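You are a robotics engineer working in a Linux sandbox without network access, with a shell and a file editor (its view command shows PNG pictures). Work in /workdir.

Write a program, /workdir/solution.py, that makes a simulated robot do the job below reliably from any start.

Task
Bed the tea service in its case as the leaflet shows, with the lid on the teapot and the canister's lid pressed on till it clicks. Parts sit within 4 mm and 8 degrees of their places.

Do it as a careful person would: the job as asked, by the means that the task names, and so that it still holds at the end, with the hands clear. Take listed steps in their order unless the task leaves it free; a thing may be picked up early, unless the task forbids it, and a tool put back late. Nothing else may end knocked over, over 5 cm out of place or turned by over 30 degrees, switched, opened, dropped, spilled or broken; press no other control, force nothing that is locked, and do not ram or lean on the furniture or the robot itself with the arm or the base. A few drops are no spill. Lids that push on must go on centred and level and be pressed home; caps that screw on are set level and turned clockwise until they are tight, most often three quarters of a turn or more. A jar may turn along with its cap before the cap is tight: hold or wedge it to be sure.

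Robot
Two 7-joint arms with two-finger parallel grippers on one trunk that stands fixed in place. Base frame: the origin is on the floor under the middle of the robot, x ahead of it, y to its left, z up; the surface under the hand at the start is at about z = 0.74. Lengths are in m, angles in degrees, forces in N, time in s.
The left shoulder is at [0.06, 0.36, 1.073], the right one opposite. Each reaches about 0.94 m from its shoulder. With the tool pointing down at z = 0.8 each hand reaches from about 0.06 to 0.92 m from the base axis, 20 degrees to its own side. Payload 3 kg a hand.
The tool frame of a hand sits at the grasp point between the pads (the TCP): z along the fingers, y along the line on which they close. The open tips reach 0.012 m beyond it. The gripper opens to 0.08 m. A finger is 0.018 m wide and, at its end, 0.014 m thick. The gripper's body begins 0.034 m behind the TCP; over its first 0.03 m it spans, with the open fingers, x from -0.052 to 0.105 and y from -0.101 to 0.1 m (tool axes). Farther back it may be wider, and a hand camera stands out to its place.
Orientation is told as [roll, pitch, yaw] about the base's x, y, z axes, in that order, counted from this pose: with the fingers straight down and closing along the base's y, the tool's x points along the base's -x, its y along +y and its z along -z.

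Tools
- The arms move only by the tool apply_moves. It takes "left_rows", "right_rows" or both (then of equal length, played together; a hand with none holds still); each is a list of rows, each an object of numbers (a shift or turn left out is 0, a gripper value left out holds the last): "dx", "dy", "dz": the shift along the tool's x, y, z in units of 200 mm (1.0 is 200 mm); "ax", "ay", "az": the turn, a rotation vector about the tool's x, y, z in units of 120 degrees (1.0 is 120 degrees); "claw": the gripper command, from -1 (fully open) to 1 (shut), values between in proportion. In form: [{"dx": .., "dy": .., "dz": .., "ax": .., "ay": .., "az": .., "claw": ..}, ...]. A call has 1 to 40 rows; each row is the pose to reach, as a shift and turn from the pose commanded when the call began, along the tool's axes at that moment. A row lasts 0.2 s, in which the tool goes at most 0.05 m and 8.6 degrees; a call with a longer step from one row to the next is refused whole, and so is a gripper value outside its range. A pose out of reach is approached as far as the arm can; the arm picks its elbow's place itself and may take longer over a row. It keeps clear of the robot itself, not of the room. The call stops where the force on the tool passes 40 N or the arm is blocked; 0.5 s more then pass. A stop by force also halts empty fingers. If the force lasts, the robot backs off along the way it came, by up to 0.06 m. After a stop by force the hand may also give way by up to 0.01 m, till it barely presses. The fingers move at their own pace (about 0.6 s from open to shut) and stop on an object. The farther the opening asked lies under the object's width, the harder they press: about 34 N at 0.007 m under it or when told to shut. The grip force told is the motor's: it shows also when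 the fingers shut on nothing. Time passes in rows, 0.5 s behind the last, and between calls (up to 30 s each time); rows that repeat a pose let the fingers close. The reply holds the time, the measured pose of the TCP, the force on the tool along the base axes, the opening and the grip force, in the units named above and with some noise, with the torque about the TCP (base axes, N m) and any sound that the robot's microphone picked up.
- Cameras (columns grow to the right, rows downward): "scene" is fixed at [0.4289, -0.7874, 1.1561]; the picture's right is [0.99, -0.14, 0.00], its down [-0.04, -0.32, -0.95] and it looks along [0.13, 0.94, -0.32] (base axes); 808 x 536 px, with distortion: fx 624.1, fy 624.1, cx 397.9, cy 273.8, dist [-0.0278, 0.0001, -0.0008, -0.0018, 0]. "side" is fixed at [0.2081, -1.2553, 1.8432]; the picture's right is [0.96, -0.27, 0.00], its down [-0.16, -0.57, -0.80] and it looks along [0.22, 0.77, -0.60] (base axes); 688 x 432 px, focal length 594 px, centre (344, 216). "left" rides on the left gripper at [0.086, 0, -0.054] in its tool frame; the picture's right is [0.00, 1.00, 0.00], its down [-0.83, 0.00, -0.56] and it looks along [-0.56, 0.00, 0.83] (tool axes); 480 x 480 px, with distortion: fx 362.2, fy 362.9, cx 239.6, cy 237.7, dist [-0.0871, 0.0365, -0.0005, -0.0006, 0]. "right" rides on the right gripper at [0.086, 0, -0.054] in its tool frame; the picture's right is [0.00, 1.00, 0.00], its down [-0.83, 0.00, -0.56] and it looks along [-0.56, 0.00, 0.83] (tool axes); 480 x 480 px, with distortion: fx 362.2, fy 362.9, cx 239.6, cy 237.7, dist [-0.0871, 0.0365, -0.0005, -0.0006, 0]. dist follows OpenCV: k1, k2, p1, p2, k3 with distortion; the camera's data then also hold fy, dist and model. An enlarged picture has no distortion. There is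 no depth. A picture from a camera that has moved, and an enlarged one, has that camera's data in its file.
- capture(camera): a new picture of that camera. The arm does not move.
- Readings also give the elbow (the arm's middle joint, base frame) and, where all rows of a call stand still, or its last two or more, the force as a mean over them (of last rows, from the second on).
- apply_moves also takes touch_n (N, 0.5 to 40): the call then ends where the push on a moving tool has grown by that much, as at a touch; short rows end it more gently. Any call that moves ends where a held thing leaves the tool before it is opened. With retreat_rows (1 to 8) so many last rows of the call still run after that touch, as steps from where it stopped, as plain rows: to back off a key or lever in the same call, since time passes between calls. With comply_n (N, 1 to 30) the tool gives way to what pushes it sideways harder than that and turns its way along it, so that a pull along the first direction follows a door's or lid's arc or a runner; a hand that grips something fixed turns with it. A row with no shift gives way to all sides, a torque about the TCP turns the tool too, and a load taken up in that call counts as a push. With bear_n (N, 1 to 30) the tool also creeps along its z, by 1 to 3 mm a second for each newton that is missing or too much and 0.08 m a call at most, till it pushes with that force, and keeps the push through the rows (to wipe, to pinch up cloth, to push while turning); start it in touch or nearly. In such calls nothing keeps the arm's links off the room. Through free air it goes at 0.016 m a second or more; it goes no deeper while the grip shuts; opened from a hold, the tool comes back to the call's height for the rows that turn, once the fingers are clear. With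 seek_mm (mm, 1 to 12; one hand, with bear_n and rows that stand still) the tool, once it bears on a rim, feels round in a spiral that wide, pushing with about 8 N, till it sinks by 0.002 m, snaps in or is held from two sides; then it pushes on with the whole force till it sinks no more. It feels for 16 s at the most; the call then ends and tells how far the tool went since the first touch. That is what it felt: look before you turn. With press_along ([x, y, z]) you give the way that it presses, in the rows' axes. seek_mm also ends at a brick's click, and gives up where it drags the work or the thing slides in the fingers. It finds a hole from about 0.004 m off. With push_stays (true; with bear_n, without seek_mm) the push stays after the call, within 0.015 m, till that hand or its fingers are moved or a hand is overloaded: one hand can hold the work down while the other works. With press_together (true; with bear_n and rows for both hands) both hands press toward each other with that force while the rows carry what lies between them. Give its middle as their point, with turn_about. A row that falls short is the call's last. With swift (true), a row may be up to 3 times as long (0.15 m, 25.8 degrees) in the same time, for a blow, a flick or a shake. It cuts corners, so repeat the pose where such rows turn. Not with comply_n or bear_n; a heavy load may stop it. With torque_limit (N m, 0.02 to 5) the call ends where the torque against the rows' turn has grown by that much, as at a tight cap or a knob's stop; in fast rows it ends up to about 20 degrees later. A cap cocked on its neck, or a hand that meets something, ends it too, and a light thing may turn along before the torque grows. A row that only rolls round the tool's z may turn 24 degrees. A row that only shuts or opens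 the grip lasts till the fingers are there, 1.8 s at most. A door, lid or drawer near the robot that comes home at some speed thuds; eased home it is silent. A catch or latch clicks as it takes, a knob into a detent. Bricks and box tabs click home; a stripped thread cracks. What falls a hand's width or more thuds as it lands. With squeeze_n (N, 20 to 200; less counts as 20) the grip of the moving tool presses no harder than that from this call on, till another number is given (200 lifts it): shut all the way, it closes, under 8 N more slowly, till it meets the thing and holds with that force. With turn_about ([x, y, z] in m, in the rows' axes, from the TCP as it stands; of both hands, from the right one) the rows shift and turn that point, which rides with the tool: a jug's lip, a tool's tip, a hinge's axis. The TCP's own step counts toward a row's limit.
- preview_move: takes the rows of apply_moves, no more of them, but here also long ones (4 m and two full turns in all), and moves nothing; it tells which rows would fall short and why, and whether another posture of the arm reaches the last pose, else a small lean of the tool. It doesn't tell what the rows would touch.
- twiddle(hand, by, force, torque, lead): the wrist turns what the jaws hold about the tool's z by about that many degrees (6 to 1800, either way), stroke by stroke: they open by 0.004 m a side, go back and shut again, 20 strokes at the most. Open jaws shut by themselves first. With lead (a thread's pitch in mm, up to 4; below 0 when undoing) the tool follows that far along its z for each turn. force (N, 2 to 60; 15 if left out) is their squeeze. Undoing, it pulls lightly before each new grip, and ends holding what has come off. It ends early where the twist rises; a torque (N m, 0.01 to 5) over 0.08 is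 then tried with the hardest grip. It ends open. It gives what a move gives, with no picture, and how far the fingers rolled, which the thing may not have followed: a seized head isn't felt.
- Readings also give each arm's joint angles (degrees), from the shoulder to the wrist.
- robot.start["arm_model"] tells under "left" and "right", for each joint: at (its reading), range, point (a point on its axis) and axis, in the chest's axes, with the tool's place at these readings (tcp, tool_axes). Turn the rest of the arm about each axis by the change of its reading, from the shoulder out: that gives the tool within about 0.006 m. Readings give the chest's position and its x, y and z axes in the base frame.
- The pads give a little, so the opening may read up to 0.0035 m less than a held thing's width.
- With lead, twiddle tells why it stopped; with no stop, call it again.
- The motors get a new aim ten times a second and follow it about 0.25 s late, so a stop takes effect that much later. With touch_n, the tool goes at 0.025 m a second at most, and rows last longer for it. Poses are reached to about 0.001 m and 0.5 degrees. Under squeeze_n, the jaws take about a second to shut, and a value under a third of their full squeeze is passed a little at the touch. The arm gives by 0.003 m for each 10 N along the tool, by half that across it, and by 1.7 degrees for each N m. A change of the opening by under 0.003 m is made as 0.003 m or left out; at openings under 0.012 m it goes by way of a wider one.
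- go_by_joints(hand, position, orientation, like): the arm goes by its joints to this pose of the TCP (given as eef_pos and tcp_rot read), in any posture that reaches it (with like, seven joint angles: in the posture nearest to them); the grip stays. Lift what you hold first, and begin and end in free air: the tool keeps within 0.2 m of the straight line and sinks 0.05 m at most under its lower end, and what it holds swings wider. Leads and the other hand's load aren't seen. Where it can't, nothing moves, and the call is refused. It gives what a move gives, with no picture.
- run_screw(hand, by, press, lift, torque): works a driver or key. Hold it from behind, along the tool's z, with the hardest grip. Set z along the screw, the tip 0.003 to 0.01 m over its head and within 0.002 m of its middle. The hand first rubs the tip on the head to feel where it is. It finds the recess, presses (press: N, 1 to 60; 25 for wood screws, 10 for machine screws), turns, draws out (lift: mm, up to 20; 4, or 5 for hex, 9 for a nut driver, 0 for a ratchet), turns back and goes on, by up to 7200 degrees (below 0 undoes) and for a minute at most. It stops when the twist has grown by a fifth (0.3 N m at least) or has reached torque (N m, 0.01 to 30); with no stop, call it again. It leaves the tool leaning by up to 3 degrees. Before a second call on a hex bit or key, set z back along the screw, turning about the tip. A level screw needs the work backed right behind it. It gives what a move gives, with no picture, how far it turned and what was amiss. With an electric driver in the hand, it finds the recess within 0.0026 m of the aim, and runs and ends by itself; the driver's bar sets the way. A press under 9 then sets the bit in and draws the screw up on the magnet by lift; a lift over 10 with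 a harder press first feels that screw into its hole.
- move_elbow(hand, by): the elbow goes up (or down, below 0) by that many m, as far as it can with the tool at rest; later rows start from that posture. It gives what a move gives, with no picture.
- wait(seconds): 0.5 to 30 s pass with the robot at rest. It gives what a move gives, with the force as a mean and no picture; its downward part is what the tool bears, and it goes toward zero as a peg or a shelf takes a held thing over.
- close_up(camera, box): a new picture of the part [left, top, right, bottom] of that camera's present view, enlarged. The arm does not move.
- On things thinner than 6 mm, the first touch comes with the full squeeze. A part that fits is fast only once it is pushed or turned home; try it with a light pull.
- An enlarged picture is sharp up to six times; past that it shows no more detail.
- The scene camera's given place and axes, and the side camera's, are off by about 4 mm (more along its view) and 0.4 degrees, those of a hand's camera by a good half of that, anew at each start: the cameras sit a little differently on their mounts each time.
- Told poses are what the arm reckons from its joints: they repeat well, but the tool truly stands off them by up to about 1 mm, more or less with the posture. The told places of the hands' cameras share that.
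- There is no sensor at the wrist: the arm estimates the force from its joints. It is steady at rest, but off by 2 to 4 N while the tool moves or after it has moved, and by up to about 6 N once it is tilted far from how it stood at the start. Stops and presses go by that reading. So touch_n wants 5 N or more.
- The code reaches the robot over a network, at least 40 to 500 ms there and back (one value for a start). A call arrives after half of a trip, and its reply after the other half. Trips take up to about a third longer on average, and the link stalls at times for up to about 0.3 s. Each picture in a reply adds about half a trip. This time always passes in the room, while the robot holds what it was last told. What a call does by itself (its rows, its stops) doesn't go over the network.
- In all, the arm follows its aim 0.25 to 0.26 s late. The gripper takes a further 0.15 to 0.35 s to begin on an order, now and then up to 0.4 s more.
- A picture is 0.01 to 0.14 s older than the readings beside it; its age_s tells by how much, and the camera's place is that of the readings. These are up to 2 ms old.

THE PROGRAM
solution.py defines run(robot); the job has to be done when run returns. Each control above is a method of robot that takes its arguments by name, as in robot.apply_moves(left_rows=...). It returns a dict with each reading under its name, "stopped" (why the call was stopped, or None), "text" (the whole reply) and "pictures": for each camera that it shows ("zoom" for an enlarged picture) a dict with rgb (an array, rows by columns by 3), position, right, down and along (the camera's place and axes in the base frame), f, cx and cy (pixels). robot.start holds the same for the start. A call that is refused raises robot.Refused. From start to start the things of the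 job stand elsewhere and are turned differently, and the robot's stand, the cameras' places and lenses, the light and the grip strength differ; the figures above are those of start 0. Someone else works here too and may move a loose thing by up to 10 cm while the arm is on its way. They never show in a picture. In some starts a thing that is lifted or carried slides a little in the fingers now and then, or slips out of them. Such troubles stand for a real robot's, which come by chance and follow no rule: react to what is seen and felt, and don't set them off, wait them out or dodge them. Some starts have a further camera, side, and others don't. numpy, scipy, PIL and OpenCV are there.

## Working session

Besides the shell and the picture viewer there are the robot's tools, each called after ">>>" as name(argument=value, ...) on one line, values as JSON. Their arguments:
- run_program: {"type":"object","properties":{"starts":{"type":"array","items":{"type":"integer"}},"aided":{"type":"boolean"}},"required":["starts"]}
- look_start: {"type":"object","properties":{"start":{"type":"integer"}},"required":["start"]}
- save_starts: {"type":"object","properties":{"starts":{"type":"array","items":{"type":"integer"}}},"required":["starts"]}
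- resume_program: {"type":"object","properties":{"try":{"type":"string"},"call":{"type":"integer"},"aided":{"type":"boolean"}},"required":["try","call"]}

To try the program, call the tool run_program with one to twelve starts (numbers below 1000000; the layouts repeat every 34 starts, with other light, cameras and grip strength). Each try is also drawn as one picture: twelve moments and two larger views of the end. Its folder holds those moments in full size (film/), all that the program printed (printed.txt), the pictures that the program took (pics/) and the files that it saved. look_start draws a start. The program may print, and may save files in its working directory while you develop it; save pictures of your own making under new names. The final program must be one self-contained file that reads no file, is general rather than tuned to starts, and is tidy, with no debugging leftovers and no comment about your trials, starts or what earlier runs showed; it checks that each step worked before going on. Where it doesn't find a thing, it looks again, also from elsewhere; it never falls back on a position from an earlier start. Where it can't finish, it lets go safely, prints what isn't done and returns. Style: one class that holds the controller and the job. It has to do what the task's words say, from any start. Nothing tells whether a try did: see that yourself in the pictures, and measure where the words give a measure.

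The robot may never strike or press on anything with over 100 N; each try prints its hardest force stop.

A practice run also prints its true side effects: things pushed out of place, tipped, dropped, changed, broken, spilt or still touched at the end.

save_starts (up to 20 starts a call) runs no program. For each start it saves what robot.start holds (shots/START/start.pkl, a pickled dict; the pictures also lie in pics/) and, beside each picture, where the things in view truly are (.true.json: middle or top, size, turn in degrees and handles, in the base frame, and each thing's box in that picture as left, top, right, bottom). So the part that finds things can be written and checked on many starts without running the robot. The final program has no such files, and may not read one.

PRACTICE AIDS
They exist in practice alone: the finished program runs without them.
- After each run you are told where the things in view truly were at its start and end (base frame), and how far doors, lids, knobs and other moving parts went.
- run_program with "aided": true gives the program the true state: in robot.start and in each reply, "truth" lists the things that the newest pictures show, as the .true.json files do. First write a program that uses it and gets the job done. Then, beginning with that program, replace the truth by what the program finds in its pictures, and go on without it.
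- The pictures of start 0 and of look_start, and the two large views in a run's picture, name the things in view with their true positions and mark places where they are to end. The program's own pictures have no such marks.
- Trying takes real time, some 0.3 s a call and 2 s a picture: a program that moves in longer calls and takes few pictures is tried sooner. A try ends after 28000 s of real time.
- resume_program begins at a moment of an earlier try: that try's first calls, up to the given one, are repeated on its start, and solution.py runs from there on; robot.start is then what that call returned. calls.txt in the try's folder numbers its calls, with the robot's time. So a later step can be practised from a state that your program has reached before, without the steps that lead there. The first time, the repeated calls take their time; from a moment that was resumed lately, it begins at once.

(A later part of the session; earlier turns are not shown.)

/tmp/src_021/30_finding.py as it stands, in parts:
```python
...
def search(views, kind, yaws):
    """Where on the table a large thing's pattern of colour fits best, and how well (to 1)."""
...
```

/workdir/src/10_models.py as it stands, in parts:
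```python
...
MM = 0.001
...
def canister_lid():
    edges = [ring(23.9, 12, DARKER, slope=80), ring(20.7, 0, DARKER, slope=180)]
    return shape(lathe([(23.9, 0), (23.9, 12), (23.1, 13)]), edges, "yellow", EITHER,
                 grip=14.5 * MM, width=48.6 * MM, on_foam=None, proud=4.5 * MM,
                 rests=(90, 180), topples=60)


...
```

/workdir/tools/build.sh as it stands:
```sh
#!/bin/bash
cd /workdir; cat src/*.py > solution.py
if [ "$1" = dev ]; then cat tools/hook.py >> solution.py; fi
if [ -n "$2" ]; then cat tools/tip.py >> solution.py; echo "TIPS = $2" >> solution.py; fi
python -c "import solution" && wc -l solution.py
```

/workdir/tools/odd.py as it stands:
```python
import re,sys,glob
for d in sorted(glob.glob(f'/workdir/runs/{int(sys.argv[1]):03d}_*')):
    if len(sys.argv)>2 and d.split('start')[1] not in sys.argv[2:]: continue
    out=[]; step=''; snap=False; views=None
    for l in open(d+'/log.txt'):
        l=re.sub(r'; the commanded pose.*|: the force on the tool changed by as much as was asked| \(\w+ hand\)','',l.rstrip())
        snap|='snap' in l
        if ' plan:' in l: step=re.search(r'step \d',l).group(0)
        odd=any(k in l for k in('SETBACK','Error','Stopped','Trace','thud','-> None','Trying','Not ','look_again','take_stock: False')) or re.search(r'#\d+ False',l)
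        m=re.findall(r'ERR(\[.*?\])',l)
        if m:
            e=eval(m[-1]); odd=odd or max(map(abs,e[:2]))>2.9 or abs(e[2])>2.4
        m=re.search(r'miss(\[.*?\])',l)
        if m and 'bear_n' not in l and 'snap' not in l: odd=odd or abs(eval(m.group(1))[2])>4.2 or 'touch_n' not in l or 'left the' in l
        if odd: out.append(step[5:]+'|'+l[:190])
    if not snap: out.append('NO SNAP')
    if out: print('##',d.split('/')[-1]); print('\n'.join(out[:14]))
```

>>> run_program(starts=[100,101,102,103,104,105,106,107,108,109,110,111])

```text
start 100: the program ran to its end; ended at 453 s after 251 calls; force stops 0; side effects: none; picture: runs/022_start100/film.png
truly, at the start (base frame, m): tea service case middle [0.652, 0.025, 0.756], turned -93.0 degrees; clay teapot middle [0.749, 0.398, 0.762], turned 73.0 degrees; clay teapot lid middle [0.51, -0.187, 0.751], turned -52.0 degrees; celadon pitcher middle [0.642, -0.201, 0.768], turned 31.0 degrees; tasting cup middle [0.644, 0.289, 0.758], turned -165.0 degrees; tasting cup middle [0.417, 0.003, 0.758], turned -7.0 degrees; tasting cup middle [0.692, -0.291, 0.758], turned 122.0 degrees; tasting cup middle [0.418, 0.201, 0.758], turned -148.0 degrees; sealed tea canister middle [0.468, 0.097, 0.766], turned -98.0 degrees; bamboo scoop middle [0.418, -0.289, 0.748], turned -31.0 degrees; tea canister lid middle [0.854, 0.251, 0.746], turned 124.0 degrees
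truly, at the end (base frame, m): tea service case middle [0.652, 0.023, 0.756], turned -93.0 degrees; clay teapot middle [0.696, 0.094, 0.774], turned -94.0 degrees; clay teapot lid middle [0.696, 0.093, 0.8], turned -10.0 degrees; celadon pitcher middle [0.691, -0.003, 0.78], turned 28.0 degrees; tasting cup middle [0.605, -0.031, 0.77], turned 132.0 degrees; tasting cup middle [0.608, 0.023, 0.77], turned 4.0 degrees; tasting cup middle [0.61, 0.079, 0.77], turned 134.0 degrees; tasting cup middle [0.613, 0.134, 0.77], turned -151.0 degrees; sealed tea canister middle [0.687, -0.078, 0.778], turned -100.0 degrees; bamboo scoop middle [0.608, -0.086, 0.771], turned -93.0 degrees; tea canister lid middle [0.687, -0.078, 0.803], turned -136.0 degrees
Trying again: the teapot lid is not where it was

start 101: the program ran to its end; ended at 380 s after 230 calls; force stops 0; side effects: none; picture: runs/022_start101/film.png
truly, at the start (base frame, m): tea service case middle [0.59, 0.0, 0.756], turned -90.0 degrees; clay teapot middle [0.476, 0.248, 0.762], turned 25.0 degrees; clay teapot lid middle [0.767, -0.328, 0.751], turned -167.0 degrees; celadon pitcher middle [0.608, -0.278, 0.768], turned 103.0 degrees; tasting cup middle [0.733, 0.153, 0.758], turned 143.0 degrees; tasting cup middle [0.678, -0.263, 0.758], turned -4.0 degrees; tasting cup middle [0.398, -0.035, 0.758], turned -69.0 degrees; tasting cup middle [0.648, 0.276, 0.758], turned -156.0 degrees; sealed tea canister middle [0.727, 0.044, 0.766], turned -166.0 degrees; bamboo scoop middle [0.463, -0.21, 0.748], turned 127.0 degrees; tea canister lid middle [0.674, 0.364, 0.746], turned -179.0 degrees
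truly, at the end (base frame, m): tea service case middle [0.59, -0.001, 0.756], turned -90.0 degrees; clay teapot middle [0.63, 0.071, 0.774], turned -89.0 degrees; clay teapot lid middle [0.631, 0.071, 0.8], turned -76.0 degrees; celadon pitcher middle [0.63, -0.026, 0.78], turned 149.0 degrees; tasting cup middle [0.546, -0.058, 0.77], turned 113.0 degrees; tasting cup middle [0.545, 0.051, 0.77], turned -3.0 degrees; tasting cup middle [0.545, -0.003, 0.77], turned -53.0 degrees; tasting cup middle [0.545, 0.107, 0.77], turned -111.0 degrees; sealed tea canister middle [0.63, -0.101, 0.778], turned 151.0 degrees; bamboo scoop middle [0.551, -0.113, 0.771], turned 90.0 degrees; tea canister lid middle [0.63, -0.101, 0.803], turned 166.0 degrees

start 102: the program ran to its end; ended at 413 s after 238 calls; force stops 0; side effects: none; picture: runs/022_start102/film.png
truly, at the start (base frame, m): tea service case middle [0.458, 0.08, 0.756], turned 73.0 degrees; clay teapot middle [0.419, 0.336, 0.762], turned -88.0 degrees; clay teapot lid middle [0.471, -0.158, 0.751], turned -59.0 degrees; celadon pitcher middle [0.735, -0.142, 0.768], turned 77.0 degrees; tasting cup middle [0.828, 0.361, 0.758], turned 142.0 degrees; tasting cup middle [0.628, 0.18, 0.758], turned 79.0 degrees; tasting cup middle [0.685, -0.223, 0.758], turned -157.0 degrees; tasting cup middle [0.657, 0.352, 0.758], turned -123.0 degrees; sealed tea canister middle [0.704, 0.156, 0.766], turned 38.0 degrees; bamboo scoop middle [0.576, -0.148, 0.748], turned -31.0 degrees; tea canister lid middle [0.636, 0.436, 0.746], turned -113.0 degrees; leaflet middle [0.984, 0.085, 0.873], turned -75.0 degrees
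truly, at the end (base frame, m): tea service case middle [0.459, 0.08, 0.756], turned 73.0 degrees; clay teapot middle [0.399, 0.023, 0.774], turned 73.0 degrees; clay teapot lid middle [0.399, 0.022, 0.8], turned -76.0 degrees; celadon pitcher middle [0.428, 0.117, 0.78], turned 120.0 degrees; tasting cup middle [0.519, 0.122, 0.77], turned 110.0 degrees; tasting cup middle [0.487, 0.017, 0.77], turned -28.0 degrees; tasting cup middle [0.503, 0.069, 0.77], turned -99.0 degrees; tasting cup middle [0.471, -0.036, 0.77], turned -113.0 degrees; sealed tea canister middle [0.45, 0.187, 0.778], turned -10.0 degrees; bamboo scoop middle [0.53, 0.176, 0.771], turned 73.0 degrees; tea canister lid middle [0.45, 0.187, 0.803], turned -145.0 degrees
Trying again: the white cup is not where it was

start 103: the program ran to its end; ended at 408 s after 225 calls; force stops 0; side effects: none; picture: runs/022_start103/film.png
truly, at the start (base frame, m): tea service case middle [0.505, 0.115, 0.756], turned -1.0 degrees; clay teapot middle [0.769, 0.171, 0.762], turned -94.0 degrees; clay teapot lid middle [0.773, -0.085, 0.751], turned -59.0 degrees; celadon pitcher middle [0.696, -0.275, 0.768], turned 142.0 degrees; tasting cup middle [0.526, 0.282, 0.758], turned 139.0 degrees; tasting cup middle [0.506, -0.041, 0.758], turned 112.0 degrees; tasting cup middle [0.306, -0.046, 0.758], turned 167.0 degrees; tasting cup middle [0.521, 0.372, 0.758], turned 85.0 degrees; sealed tea canister middle [0.605, -0.266, 0.766], turned -85.0 degrees; bamboo scoop middle [0.726, 0.063, 0.748], turned -91.0 degrees; tea canister lid middle [0.627, 0.373, 0.746], turned 66.0 degrees
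truly, at the end (base frame, m): tea service case middle [0.506, 0.115, 0.756], turned -1.0 degrees; clay teapot middle [0.434, 0.157, 0.774], turned -2.0 degrees; clay teapot lid middle [0.434, 0.157, 0.8], turned 61.0 degrees; celadon pitcher middle [0.532, 0.155, 0.78], turned -84.0 degrees; tasting cup middle [0.562, 0.07, 0.77], turned 78.0 degrees; tasting cup middle [0.508, 0.07, 0.77], turned 171.0 degrees; tasting cup middle [0.452, 0.071, 0.77], turned -133.0 degrees; tasting cup middle [0.398, 0.072, 0.77], turned 84.0 degrees; sealed tea canister middle [0.607, 0.154, 0.778], turned -101.0 degrees; bamboo scoop middle [0.617, 0.073, 0.771], turned -1.0 degrees; tea canister lid middle [0.607, 0.154, 0.803], turned 49.0 degrees

start 104: the program ran to its end; ended at 460 s after 260 calls; force stops 0; side effects: none; picture: runs/022_start104/film.png
truly, at the start (base frame, m): tea service case middle [0.543, 0.332, 0.756], turned 92.0 degrees; clay teapot middle [0.765, 0.505, 0.762], turned 163.0 degrees; clay teapot lid middle [0.767, -0.125, 0.751], turned 74.0 degrees; celadon pitcher middle [0.782, 0.003, 0.768], turned 58.0 degrees; tasting cup middle [0.597, 0.089, 0.758], turned -38.0 degrees; tasting cup middle [0.699, -0.089, 0.758], turned 157.0 degrees; tasting cup middle [0.817, 0.224, 0.758], turned -63.0 degrees; tasting cup middle [0.854, 0.087, 0.758], turned 113.0 degrees; sealed tea canister middle [0.577, -0.081, 0.766], turned 119.0 degrees; bamboo scoop middle [0.898, 0.35, 0.748], turned -138.0 degrees; tea canister lid middle [0.765, 0.344, 0.746], turned 175.0 degrees
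truly, at the end (base frame, m): tea service case middle [0.543, 0.332, 0.756], turned 92.0 degrees; clay teapot middle [0.505, 0.257, 0.774], turned 92.0 degrees; clay teapot lid middle [0.506, 0.259, 0.8], turned 106.0 degrees; celadon pitcher middle [0.502, 0.356, 0.78], turned -5.0 degrees; tasting cup middle [0.591, 0.226, 0.77], turned -21.0 degrees; tasting cup middle [0.588, 0.336, 0.77], turned 175.0 degrees; tasting cup middle [0.59, 0.281, 0.77], turned -105.0 degrees; tasting cup middle [0.586, 0.39, 0.77], turned -170.0 degrees; sealed tea canister middle [0.498, 0.43, 0.778], turned 137.0 degrees; bamboo scoop middle [0.579, 0.446, 0.771], turned 92.0 degrees; tea canister lid middle [0.498, 0.43, 0.803], turned 130.0 degrees

start 105: the program ran to its end; ended at 423 s after 233 calls; force stops 0; side effects: none; picture: runs/022_start105/film.png
truly, at the start (base frame, m): tea service case middle [0.44, -0.055, 0.756], turned -96.0 degrees; clay teapot middle [0.405, 0.274, 0.762], turned 156.0 degrees; clay teapot lid middle [0.58, -0.409, 0.751], turned 167.0 degrees; celadon pitcher middle [0.552, -0.31, 0.768], turned -5.0 degrees; tasting cup middle [0.688, 0.261, 0.758], turned -142.0 degrees; tasting cup middle [0.47, -0.348, 0.758], turned -165.0 degrees; tasting cup middle [0.662, -0.188, 0.758], turned 128.0 degrees; tasting cup middle [0.605, 0.377, 0.758], turned -165.0 degrees; sealed tea canister middle [0.632, 0.02, 0.766], turned -105.0 degrees; bamboo scoop middle [0.758, 0.075, 0.748], turned 72.0 degrees; tea canister lid middle [0.593, 0.269, 0.746], turned -152.0 degrees
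truly, at the end (base frame, m): tea service case middle [0.44, -0.056, 0.756], turned -96.0 degrees; clay teapot middle [0.487, 0.012, 0.774], turned -97.0 degrees; clay teapot lid middle [0.487, 0.013, 0.8], turned -170.0 degrees; celadon pitcher middle [0.477, -0.085, 0.78], turned 33.0 degrees; tasting cup middle [0.389, -0.107, 0.77], turned 138.0 degrees; tasting cup middle [0.401, 0.002, 0.77], turned -156.0 degrees; tasting cup middle [0.395, -0.053, 0.77], turned -178.0 degrees; tasting cup middle [0.407, 0.057, 0.77], turned -173.0 degrees; sealed tea canister middle [0.469, -0.159, 0.778], turned -66.0 degrees; bamboo scoop middle [0.388, -0.162, 0.771], turned 84.0 degrees; tea canister lid middle [0.469, -0.159, 0.803], turned 157.0 degrees

start 106: the program ran to its end; ended at 370 s after 239 calls; force stops 0; side effects: none; picture: runs/022_start106/film.png
truly, at the start (base frame, m): tea service case middle [0.522, 0.066, 0.756], turned 116.0 degrees; clay teapot middle [0.495, 0.303, 0.762], turned -10.0 degrees; clay teapot lid middle [0.516, -0.27, 0.751], turned 13.0 degrees; celadon pitcher middle [0.815, -0.248, 0.768], turned -144.0 degrees; tasting cup middle [0.751, 0.164, 0.758], turned 7.0 degrees; tasting cup middle [0.396, -0.206, 0.758], turned -105.0 degrees; tasting cup middle [0.601, -0.19, 0.758], turned 142.0 degrees; tasting cup middle [0.73, 0.459, 0.758], turned -116.0 degrees; sealed tea canister middle [0.732, 0.032, 0.766], turned -3.0 degrees; bamboo scoop middle [0.747, -0.109, 0.748], turned 172.0 degrees; tea canister lid middle [0.793, 0.294, 0.746], turned -24.0 degrees; leaflet middle [0.945, 0.188, 0.873], turned -89.0 degrees
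truly, at the end (base frame, m): tea service case middle [0.522, 0.067, 0.756], turned 116.0 degrees; clay teapot middle [0.518, -0.016, 0.774], turned 116.0 degrees; clay teapot lid middle [0.518, -0.016, 0.8], turned 114.0 degrees; celadon pitcher middle [0.476, 0.072, 0.78], turned -119.0 degrees; tasting cup middle [0.538, 0.137, 0.77], turned -12.0 degrees; tasting cup middle [0.586, 0.038, 0.77], turned -79.0 degrees; tasting cup middle [0.562, 0.088, 0.77], turned -177.0 degrees; tasting cup middle [0.61, -0.011, 0.77], turned -120.0 degrees; sealed tea canister middle [0.443, 0.139, 0.778], turned 8.0 degrees; bamboo scoop middle [0.509, 0.185, 0.771], turned -64.0 degrees; tea canister lid middle [0.443, 0.139, 0.803], turned -119.0 degrees
Trying again: the teapot is in the fingers' way

start 107: the program ran to its end; ended at 390 s after 223 calls; force stops 0; side effects: none; picture: runs/022_start107/film.png
truly, at the start (base frame, m): tea service case middle [0.59, 0.0, 0.756], turned -90.0 degrees; clay teapot middle [0.799, 0.306, 0.762], turned -125.0 degrees; clay teapot lid middle [0.75, -0.281, 0.751], turned 6.0 degrees; celadon pitcher middle [0.666, -0.326, 0.768], turned 40.0 degrees; tasting cup middle [0.652, 0.282, 0.758], turned 21.0 degrees; tasting cup middle [0.458, -0.396, 0.758], turned -174.0 degrees; tasting cup middle [0.422, -0.264, 0.758], turned 177.0 degrees; tasting cup middle [0.411, 0.15, 0.758], turned 92.0 degrees; sealed tea canister middle [0.757, -0.079, 0.766], turned -138.0 degrees; bamboo scoop middle [0.632, -0.241, 0.748], turned -70.0 degrees; tea canister lid middle [0.741, 0.207, 0.746], turned -178.0 degrees
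truly, at the end (base frame, m): tea service case middle [0.59, -0.002, 0.756], turned -90.0 degrees; clay teapot middle [0.63, 0.071, 0.774], turned -89.0 degrees; clay teapot lid middle [0.629, 0.071, 0.8], turned 21.0 degrees; celadon pitcher middle [0.63, -0.027, 0.78], turned 40.0 degrees; tasting cup middle [0.545, 0.107, 0.77], turned 52.0 degrees; tasting cup middle [0.545, -0.004, 0.77], turned -114.0 degrees; tasting cup middle [0.545, 0.051, 0.77], turned -168.0 degrees; tasting cup middle [0.546, -0.059, 0.77], turned 92.0 degrees; sealed tea canister middle [0.63, -0.102, 0.778], turned -78.0 degrees; bamboo scoop middle [0.55, -0.114, 0.771], turned -89.0 degrees; tea canister lid middle [0.63, -0.102, 0.803], turned -178.0 degrees

start 108: the program ran to its end; ended at 391 s after 254 calls; force stops 0; side effects: none; picture: runs/022_start108/film.png
truly, at the start (base frame, m): tea service case middle [0.587, 0.017, 0.756], turned -174.0 degrees; clay teapot middle [0.573, 0.222, 0.762], turned -17.0 degrees; clay teapot lid middle [0.696, -0.136, 0.751], turned 45.0 degrees; celadon pitcher middle [0.899, -0.365, 0.768], turned -55.0 degrees; tasting cup middle [0.892, 0.14, 0.758], turned 120.0 degrees; tasting cup middle [0.798, -0.15, 0.758], turned -76.0 degrees; tasting cup middle [0.483, -0.269, 0.758], turned -33.0 degrees; tasting cup middle [0.761, 0.356, 0.758], turned -178.0 degrees; sealed tea canister middle [0.753, -0.315, 0.766], turned 74.0 degrees; bamboo scoop middle [0.797, 0.07, 0.748], turned -4.0 degrees; tea canister lid middle [0.778, 0.226, 0.746], turned -119.0 degrees
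truly, at the end (base frame, m): tea service case middle [0.586, 0.017, 0.756], turned -173.0 degrees; clay teapot middle [0.664, -0.015, 0.774], turned -174.0 degrees; clay teapot lid middle [0.663, -0.015, 0.8], turned 5.0 degrees; celadon pitcher middle [0.566, -0.026, 0.78], turned -169.0 degrees; tasting cup middle [0.524, 0.055, 0.77], turned -113.0 degrees; tasting cup middle [0.579, 0.061, 0.77], turned -144.0 degrees; tasting cup middle [0.634, 0.067, 0.77], turned 64.0 degrees; tasting cup middle [0.689, 0.074, 0.77], turned 144.0 degrees; sealed tea canister middle [0.49, -0.035, 0.778], turned 51.0 degrees; bamboo scoop middle [0.47, 0.044, 0.771], turned 7.0 degrees; tea canister lid middle [0.49, -0.035, 0.803], turned 157.0 degrees

start 109: the program ran to its end; ended at 542 s after 273 calls; force stops 0; side effects: none; picture: runs/022_start109/film.png
truly, at the start (base frame, m): tea service case middle [0.568, 0.075, 0.756], turned -8.0 degrees; clay teapot middle [0.699, 0.405, 0.762], turned 163.0 degrees; clay teapot lid middle [0.822, -0.167, 0.751], turned 45.0 degrees; celadon pitcher middle [0.632, -0.22, 0.768], turned 176.0 degrees; tasting cup middle [0.611, 0.288, 0.758], turned 131.0 degrees; tasting cup middle [0.603, -0.09, 0.758], turned -18.0 degrees; tasting cup middle [0.777, -0.243, 0.758], turned 113.0 degrees; tasting cup middle [0.691, 0.269, 0.758], turned -60.0 degrees; sealed tea canister middle [0.924, -0.264, 0.766], turned 100.0 degrees; bamboo scoop middle [0.784, 0.165, 0.748], turned 87.0 degrees; tea canister lid middle [0.785, 0.248, 0.746], turned -156.0 degrees
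truly, at the end (base frame, m): tea service case middle [0.569, 0.074, 0.756], turned -8.0 degrees; clay teapot middle [0.502, 0.124, 0.774], turned -8.0 degrees; clay teapot lid middle [0.503, 0.125, 0.8], turned 119.0 degrees; celadon pitcher middle [0.6, 0.111, 0.78], turned -98.0 degrees; tasting cup middle [0.456, 0.045, 0.77], turned 93.0 degrees; tasting cup middle [0.565, 0.029, 0.77], turned 48.0 degrees; tasting cup middle [0.511, 0.037, 0.77], turned -166.0 degrees; tasting cup middle [0.619, 0.021, 0.77], turned -157.0 degrees; sealed tea canister middle [0.674, 0.1, 0.778], turned 93.0 degrees; bamboo scoop middle [0.675, 0.019, 0.771], turned -8.0 degrees; tea canister lid middle [0.674, 0.1, 0.803], turned -121.0 degrees
Trying again: the teapot slipped out of the fingers

start 110: the program ran to its end; ended at 403 s after 233 calls; force stops 0; side effects: none; picture: runs/022_start110/film.png
truly, at the start (base frame, m): tea service case middle [0.441, 0.041, 0.756], turned 72.0 degrees; clay teapot middle [0.489, 0.286, 0.762], turned -60.0 degrees; clay teapot lid middle [0.616, -0.307, 0.751], turned -25.0 degrees; celadon pitcher middle [0.494, -0.233, 0.768], turned -20.0 degrees; tasting cup middle [0.683, 0.03, 0.758], turned -127.0 degrees; tasting cup middle [0.432, -0.345, 0.758], turned -61.0 degrees; tasting cup middle [0.681, -0.049, 0.758], turned 149.0 degrees; tasting cup middle [0.643, 0.369, 0.758], turned -79.0 degrees; sealed tea canister middle [0.553, -0.412, 0.766], turned 33.0 degrees; bamboo scoop middle [0.765, 0.178, 0.748], turned -154.0 degrees; tea canister lid middle [0.638, 0.21, 0.746], turned -159.0 degrees
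truly, at the end (base frame, m): tea service case middle [0.441, 0.042, 0.756], turned 72.0 degrees; clay teapot middle [0.381, -0.015, 0.774], turned 72.0 degrees; clay teapot lid middle [0.381, -0.013, 0.8], turned 33.0 degrees; celadon pitcher middle [0.411, 0.077, 0.78], turned -8.0 degrees; tasting cup middle [0.501, 0.083, 0.77], turned -144.0 degrees; tasting cup middle [0.485, 0.03, 0.77], turned 11.0 degrees; tasting cup middle [0.468, -0.023, 0.77], turned 116.0 degrees; tasting cup middle [0.451, -0.075, 0.77], turned -112.0 degrees; sealed tea canister middle [0.433, 0.15, 0.778], turned 120.0 degrees; bamboo scoop middle [0.513, 0.137, 0.771], turned 72.0 degrees; tea canister lid middle [0.433, 0.15, 0.803], turned -147.0 degrees

start 111: the program ran to its end; ended at 395 s after 229 calls; force stops 0; side effects: none; picture: runs/022_start111/film.png
truly, at the start (base frame, m): tea service case middle [0.59, 0.1, 0.756], turned -90.0 degrees; clay teapot middle [0.65, 0.505, 0.762], turned -40.0 degrees; clay teapot lid middle [0.456, -0.125, 0.751], turned 110.0 degrees; celadon pitcher middle [0.429, -0.037, 0.768], turned 22.0 degrees; tasting cup middle [0.769, 0.255, 0.758], turned 62.0 degrees; tasting cup middle [0.727, -0.087, 0.758], turned 139.0 degrees; tasting cup middle [0.413, 0.141, 0.758], turned 126.0 degrees; tasting cup middle [0.542, 0.33, 0.758], turned -129.0 degrees; sealed tea canister middle [0.742, -0.161, 0.766], turned 96.0 degrees; bamboo scoop middle [0.527, -0.129, 0.748], turned -159.0 degrees; tea canister lid middle [0.77, 0.041, 0.746], turned -116.0 degrees
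truly, at the end (base frame, m): tea service case middle [0.59, 0.099, 0.756], turned -90.0 degrees; clay teapot middle [0.629, 0.171, 0.774], turned -90.0 degrees; clay teapot lid middle [0.63, 0.171, 0.8], turned 142.0 degrees; celadon pitcher middle [0.631, 0.074, 0.78], turned 7.0 degrees; tasting cup middle [0.545, 0.043, 0.77], turned 33.0 degrees; tasting cup middle [0.545, 0.097, 0.77], turned 155.0 degrees; tasting cup middle [0.545, 0.152, 0.77], turned 111.0 degrees; tasting cup middle [0.545, 0.208, 0.77], turned -69.0 degrees; sealed tea canister middle [0.629, 0.0, 0.778], turned 96.0 degrees; bamboo scoop middle [0.55, -0.013, 0.771], turned -90.0 degrees; tea canister lid middle [0.629, 0.0, 0.803], turned -160.0 degrees
```

```bash
cd /workdir; python tools/odd.py 22; echo; sed -n 1,30p runs/022_start106/log.txt | cut -c1-260; cat runs/022_start106/printed.txt | head; ls runs/022_start106 runs/022_start106/film
```

```text
## 022_start100
1|108 #18 SETBACK teapot lid q0.15 sh0.76 d[0.9, 0.3, 0.0] t0.0 | None
1|Trying again: the teapot lid is not where it was
1|113 look_again: #19 missing [] last ('teapot lid', 0.82, '[481.8, -239.7, 740.0] y0.0 t0.0', '')
4|263 play: left ok=False miss[0.5, -0.6, 5.3] F[1.4, 0.4, 0.0] w0.0479 {'touch_n': 7.0} stopped in row 7
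9|438 follow_bedded: #78 False teapot lid q0.00 sh0.00 d[0.0, 0.0, 0.0] t0.0
9|441 follow_bedded: #86 False scoop q0.00 sh0.00 d[0.0, 0.0, 0.0] t0.0
## 022_start101
9|363 follow_bedded: #71 False teapot lid q0.00 sh0.00 d[0.0, 0.0, 0.0] t0.0
9|366 follow_bedded: #74 False canister lid q0.66 sh0.42 d[-0.5, 0.0, -0.2] t0.1
9|368 follow_bedded: #76 False white cup q0.00 sh0.00 d[0.0, 0.0, 0.0] t0.0
9|371 follow_bedded: #80 False white cup q0.94 sh0.20 d[0.1, 0.2, -0.1] t0.1
## 022_start102
5|232 #43 SETBACK white cup q0.07 sh0.96 d[-0.5, 0.3, 0.0] t0.0 | None
5|Trying again: the white cup is not where it was
5|236 look_again: #44 missing [] last ('white cup', 0.86, '[678.0, 271.8, 740.0] y0.0 t0.0', '')
9|395 follow_bedded: #75 False teapot lid q0.00 sh0.00 d[0.0, 0.0, 0.0] t0.0
9|401 follow_bedded: #83 False scoop q0.00 sh0.00 d[0.0, 0.0, 0.0] t0.0
## 022_start103
9|394 follow_bedded: #71 False teapot lid q0.00 sh0.00 d[0.0, 0.0, 0.0] t0.0
## 022_start104
9|446 follow_bedded: #83 False teapot lid q0.00 sh0.00 d[0.0, 0.0, 0.0] t0.0
## 022_start105
9|398 follow_bedded: #71 False teapot lid q0.00 sh0.00 d[0.0, 0.0, 0.0] t0.0
9|401 follow_bedded: #74 False canister lid q0.77 sh0.37 d[-0.1, 0.1, -0.1] t0.1
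9|405 follow_bedded: #75 False canister lid q0.65 sh1.00 d[0.5, -0.2, 0.1] t0.2
9|408 follow_bedded: #77 False white cup q0.00 sh0.00 d[0.0, 0.0, 0.0] t0.0
9|412 follow_bedded: #81 False white cup q0.00 sh0.00 d[0.0, 0.0, 0.0] t0.0
## 022_start106
0|70 play: left ok=False miss[0.0, 0.3, 24.8] F[-1.2, -1.8, 3.1] w0.0749 {'touch_n': 7.0} stopped in row 13
0|70 #11 SETBACK teapot q0.84 sh1.00 d[0.3, 0.5, 0.0] t0.0 | stopped in row 13
0|Trying again: the teapot is in the fingers' way
0|76 look_again: #12 missing [] last ('teapot', 0.87, '[485.9, 370.8, 740.0] y-10.6 t0.0', '')
9|350 follow_bedded: #74 False teapot lid q0.00 sh0.00 d[0.0, 0.0, 0.0] t0.0
9|357 follow_bedded: #77 False canister lid q0.87 sh0.36 d[0.3, -0.0, 0.0] t0.1
9|359 follow_bedded: #79 False white cup q0.00 sh0.00 d[0.0, 0.0, 0.0] t0.0
9|362 follow_bedded: #83 False white cup q0.00 sh0.00 d[0.0, 0.0, 0.0] t0.0
## 022_start107
9|376 follow_bedded: #71 False teapot lid q0.00 sh0.00 d[0.0, 0.0, 0.0] t0.0
9|379 follow_bedded: #79 False scoop q0.00 sh0.00 d[0.0, 0.0, 0.0] t0.0
## 022_start108
9|380 follow_bedded: #79 False teapot lid q0.00 sh0.00 d[0.0, 0.0, 0.0] t0.0
9|383 follow_bedded: #82 False canister lid q0.00 sh0.00 d[0.0, 0.0, 0.0] t0.0
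## 022_start109
0|81 #12 SETBACK teapot q0.82 sh0.97 d[-0.5, 0.5, 0.0] t0.0 | stopped in row 4: the held thing left the tool
0|Trying again: the teapot slipped out of the fingers
0|102 look_again: #15 missing [] last ('teapot@180', 0.83, '[706.0, 303.4, 740.0] y27.0 t0.0', '')
0|163 look_again: #21 missing [] last ('teapot', 0.92, '[488.8, 304.3, 740.0] y29.9 t0.0', '')
9|530 follow_bedded: #87 False teapot lid q0.00 sh0.00 d[0.0, 0.0, 0.0] t0.0
## 022_start110
9|388 follow_bedded: #71 False teapot lid q0.00 sh0.00 d[0.0, 0.0, 0.0] t0.0
9|395 follow_bedded: #79 False scoop q0.00 sh0.00 d[0.0, 0.0, 0.0] t0.0
## 022_start111
9|375 follow_bedded: #71 False teapot lid q0.00 sh0.00 d[0.0, 0.0, 0.0] t0.0
9|378 follow_bedded: #74 False canister lid q0.77 sh0.38 d[-0.5, 0.0, -0.2] t0.1
9|382 follow_bedded: #76 False white cup q0.00 sh0.00 d[0.0, 0.0, 0.0] t0.0
9|385 follow_bedded: #80 False white cup q0.00 sh0.00 d[0.0, 0.0, 0.0] t0.0

19 take_stock: True views4 case [518.0, 70.0, 740.0] y117.0 t0.0 leaflet [850.0, 190.0, 740.0] y-90.0 t0.0 canister lid:0.99 scoop:0.97 teapot:0.93 white cup:0.93 white cup:0.88 teapot lid:0.85 canister:0.78 pitcher:0.76 green cup:0.75 green cup:0.62 missing [
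36 calibrate: right [0.2, 1.8, 1.5] [-0.03, -0.0, 0.03] case [522.1, 67.0, 740.0] y115.8 t0.0 q[1.0, 1.0, 1.0]
56 calibrate: left [-2.5, 0.4, -1.7] [-0.23, 0.02, -0.04] case [521.0, 67.3, 740.0] y115.6 t0.0 q[1.0, 1.0, 1.0]
58 read_heading: #10 lead 0.16
58 plan: == step 0 teapot at [495.5, 304.4, 740.0] y-10.9 t0.0 -> left cost 1.0 polar [0.44, -7.27, 0.77, -98.62, 0.0, 0.0] spot False
66 follow_part: #11 True teapot q0.84 sh1.00 d[0.3, 0.5, 0.0] t0.0
70 play: left ok=False miss[0.0, 0.3, 24.8] F[-1.2, -1.8, 3.1] w0.0749 {'touch_n': 7.0} stopped in row 13 (left hand): the force on the tool changed by as much as was asked; the commanded pose now lies on the row's line, as far along as the tool got
70 #11 SETBACK teapot q0.84 sh1.00 d[0.3, 0.5, 0.0] t0.0 | stopped in row 13 (left hand): the force on the tool changed by as much as was asked; the commanded pose now lies on the row's line, as far along as the tool got
Trying again: the teapot is in the fingers' way
76 look_again: #12 missing [] last ('teapot', 0.87, '[485.9, 370.8, 740.0] y-10.6 t0.0', '')
82 read_heading: #13 lead 0.19
82 plan: == step 0 teapot at [484.8, 371.3, 740.0] y-10.6 t0.0 -> left cost 0.9 polar [0.42, 1.52, 0.77, -107.08, 0.0, 0.0] spot False
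89 follow_part: #14 True teapot q0.83 sh1.00 d[0.3, 0.7, 0.0] t0.0
94 follow_part: #15 True teapot q0.83 sh0.97 d[-0.2, -0.3, 0.0] t0.0
97 follow_held: #16 True teapot q0.73 t0.1 chg[1.0, -0.5, -0.4] w0.0576
101 follow_held: #17 True teapot q0.82 t0.1 chg[1.4, 1.1, -0.1] w0.0576
101 follow_case: #17 True case q1.00 sh0.21 d[1.1, 0.3, -0.0] t0.0
105 follow_held: #18 True teapot q0.77 t0.2 chg[-0.0, -0.4, 0.1] w0.0576
105 follow_case: #18 True case q1.00 sh0.09 d[-0.1, -0.2, -0.0] t0.0
111 follow_case: #19 True case q1.00 sh0.32 d[0.0, -0.0, 0.1] t0.0
111 follow_bedded: #19 True teapot q0.82 sh1.00 d[0.4, 0.0, -0.7] t0.1
111 plan: == step 1 teapot lid at [513.0, -268.5, 740.0] y0.0 t0.0 -> right cost 0.7 polar [0.46, 11.41, 0.77, -41.41, 0.0, 0.0] spot False
120 follow_part: #20 True teapot lid q0.70 sh1.00 d[1.2, 0.1, 0.0] t0.0
126 follow_part: #21 True teapot lid q0.85 sh0.80 d[-0.1, 0.1, 0.0] t0.0
129 follow_held: #22 True teapot lid q0.92 t0.0 chg[-0.1, 0.5, -0.1] w0.0115
132 follow_held: #23 True teapot lid q0.96 t0.2 chg[-0.5, -0.1, 0.2] w0.0115
132 follow_case: #23 True case q1.00 sh0.49 d[-0.1, -0.4, 0.3] t0.0
132 follow_bedded: #23 True teapot q0.93 sh0.71 d[-0.6, 0.3, 0.3] t0.4
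134 follow_held: #24 True teapot lid q0.89 t0.1 chg[-0.3, 0.4, -0.2] w0.0115
134 follow_case: #24 True case q1.00 sh0.45 d[-0.2, -0.0, 0.3] t0.0
Trying again: the teapot is in the fingers' way
runs/022_start106:
calls.txt
film
film.png
log.pkl
log.txt
pics
printed.txt
solution.py

runs/022_start106/film:
00_0s.png
01_19s.png
02_48s.png
03_66s.png
04_89s.png
05_117s.png
06_142s.png
07_180s.png
08_216s.png
09_259s.png
10_324s.png
11_370s.png
```

View /workdir/runs/022_start106/film.png

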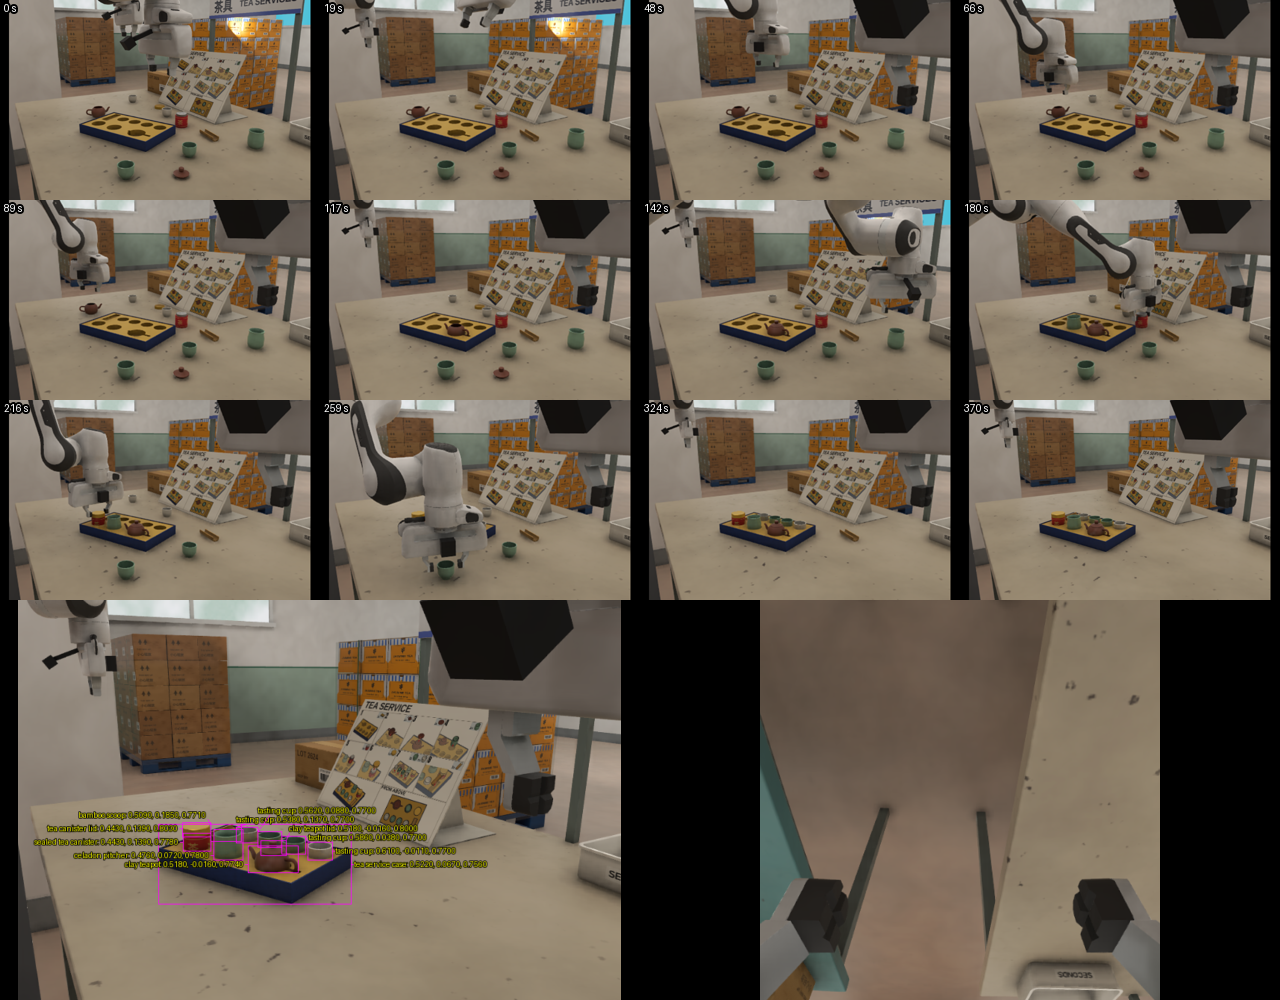

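```bash
cd /workdir; python - <<'EOF'
import glob,re,collections,numpy as np
D=collections.defaultdict(list)
for d in glob.glob('runs/02[12]_*'):
    for l in open(d+'/log.txt'):
        m=re.search(r'follow_bedded: #(\d+) (\w+) ([a-z ]+) q([\d.]+) sh([\d.]+) d(\[.*?\]) t([\d.]+)',l)
        if m and float(m[5])>0.4: D[m[3]].append((float(m[4]),float(m[7]),np.linalg.norm(eval(m[6])),d[-12:],m[1]))
for k,v in D.items():
    q=np.array([x[0] for x in v]); print(k,len(v),'q min/5/25/50',np.round(np.percentile(q,[0,5,25,50]),2),'tilt max',max(x[1] for x in v),'d max',round(max(x[2] for x in v),1), sorted(v)[0][3:])
D=collections.defaultdict(list)
for d in glob.glob('runs/02[12]_*'):
    for l in open(d+'/log.txt'):
        m=re.search(r'read_heading: #(\d+) lead ([\d.]+)',l)
        if m: D['lead'].append(float(m[2]))
        m=re.search(r'follow_part: #(\d+) (\w+) ([a-z ]+) q([\d.]+) sh([\d.]+)',l)
        if m: D['part '+m[3]].append(float(m[4]))
        m=re.search(r'follow_held: #(\d+) (\w+) ([a-z ]+) q([\d.]+)',l)
        if m: D['held '+m[3]].append(float(m[4]))
for k,v in sorted(D.items()): print(k,len(v),np.round(np.percentile(v,[0,5,25,50]),2))
EOF
cat tools/t_bed.py | head -40
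```

```text
teapot 76 q min/5/25/50 [0.73 0.78 0.82 0.86] tilt max 0.9 d max 1.3 ('/021_start21', '21')
teapot lid 56 q min/5/25/50 [0.58 0.62 0.66 0.75] tilt max 0.8 d max 1.6 ('022_start104', '84')
pitcher 47 q min/5/25/50 [0.67 0.81 0.86 0.9 ] tilt max 0.5 d max 1.1 ('022_start108', '81')
canister 73 q min/5/25/50 [0.74 0.8  0.86 0.9 ] tilt max 0.5 d max 1.3 ('/021_start20', '34')
canister lid 49 q min/5/25/50 [0.65 0.66 0.76 0.83] tilt max 1.0 d max 1.8 ('022_start105', '75')
white cup 93 q min/5/25/50 [0.9  0.94 0.97 0.99] tilt max 0.7 d max 1.2 ('022_start108', '84')
green cup 94 q min/5/25/50 [0.89 0.95 0.97 0.99] tilt max 0.4 d max 1.3 ('022_start110', '52')
scoop 48 q min/5/25/50 [0.59 0.72 0.91 0.94] tilt max 0.9 d max 1.2 ('/021_start16', '94')
held canister 76 [0.78 0.9  0.94 0.95]
held canister lid 79 [0.81 0.85 0.9  0.92]
held green cup 152 [0.56 0.7  0.78 0.82]
held pitcher 80 [0.54 0.74 0.81 0.85]
held scoop 90 [0.53 0.65 0.8  0.84]
held teapot 76 [0.59 0.7  0.78 0.8 ]
held teapot lid 82 [0.63 0.85 0.91 0.94]
held white cup 150 [0.6  0.68 0.8  0.88]
lead 27 [0.15 0.15 0.18 0.19]
part canister 53 [0.65 0.68 0.74 0.83]
part canister lid 54 [0.72 0.76 0.84 0.88]
part green cup 104 [0.76 0.78 0.83 0.92]
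part pitcher 56 [0.74 0.77 0.83 0.85]
part scoop 58 [0.85 0.89 0.94 0.95]
part teapot 53 [0.76 0.79 0.83 0.84]
part teapot lid 56 [0.69 0.7  0.77 0.84]
part white cup 106 [0.77 0.83 0.89 0.94]
from dev import *
from multiprocessing import Pool
from t_held import TN
import collections
def job(d):
    cv2.setNumThreads(0); L,K=load(d); out=[]
    for n,l in K.items():
        F=[f for f in l.fits if f.spread!='held' and f.spread[0]==1.5]
        if not F or any(f.spread=='held' for f in l.fits): continue
        f=F[-1]; kind=SHAPES[f.name]; v=view_of(l)
        g=fit(v,Record(**{**vars(kind),'sunk':TABLE+FOAM*MM-f.guess[2,3]}),f.guess,f.spread,3*MM)
        off=(place(g.pose,kind.height/2*UP)-place(f.guess,kind.height/2*UP))*1000
        out.append((f.name,g.quality,g.share,np.linalg.norm(off),tilt_of(g.pose),off[2],d[14:],n))
    return out
if __name__=='__main__':
    D=sorted(d for r in sys.argv[1:] for d in glob.glob(f'/workdir/runs/{r}_*') if glob.glob(d+'/log.pkl'))
    with Pool() as p: R=sum(p.map(job,D,1),[])
    for n in SHAPES:
        X=[r for r in R if r[0]==n]; r=np.array([x[1:6] for x in X]); w=min(X,key=lambda x:x[1])
        print(n,len(r),'q',np.sort(r[:,0])[:4].round(2),np.median(r[:,0]).round(2),'share',r[:,1].min().round(2),'off',np.sort(r[:,2])[-3:].round(1),'tilt',r[:,3].max().round(1),'z',r[:,4].min().round(1),r[:,4].max().round(1),w[-2:])
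```

```bash
cd /workdir; python - <<'EOF'
p='src/10_models.py'; s=open(p).read()
old="on_foam=None, proud=4.5 * MM,"
assert s.count(old)==1
open(p,'w').write(s.replace(old,"on_foam=None, plain=0.6, proud=4.5 * MM,"))
s=open('tools/odd.py').read()
s=s.replace("        m=re.findall(r'ERR","        if re.search(r'follow_bedded: #\\d+ False.* sh0\\.[0-3]',l): continue\n        m=re.findall(r'ERR")
open('tools/odd.py','w').write(s)
EOF
tools/build.sh dev
```

```text
1701 solution.py
```

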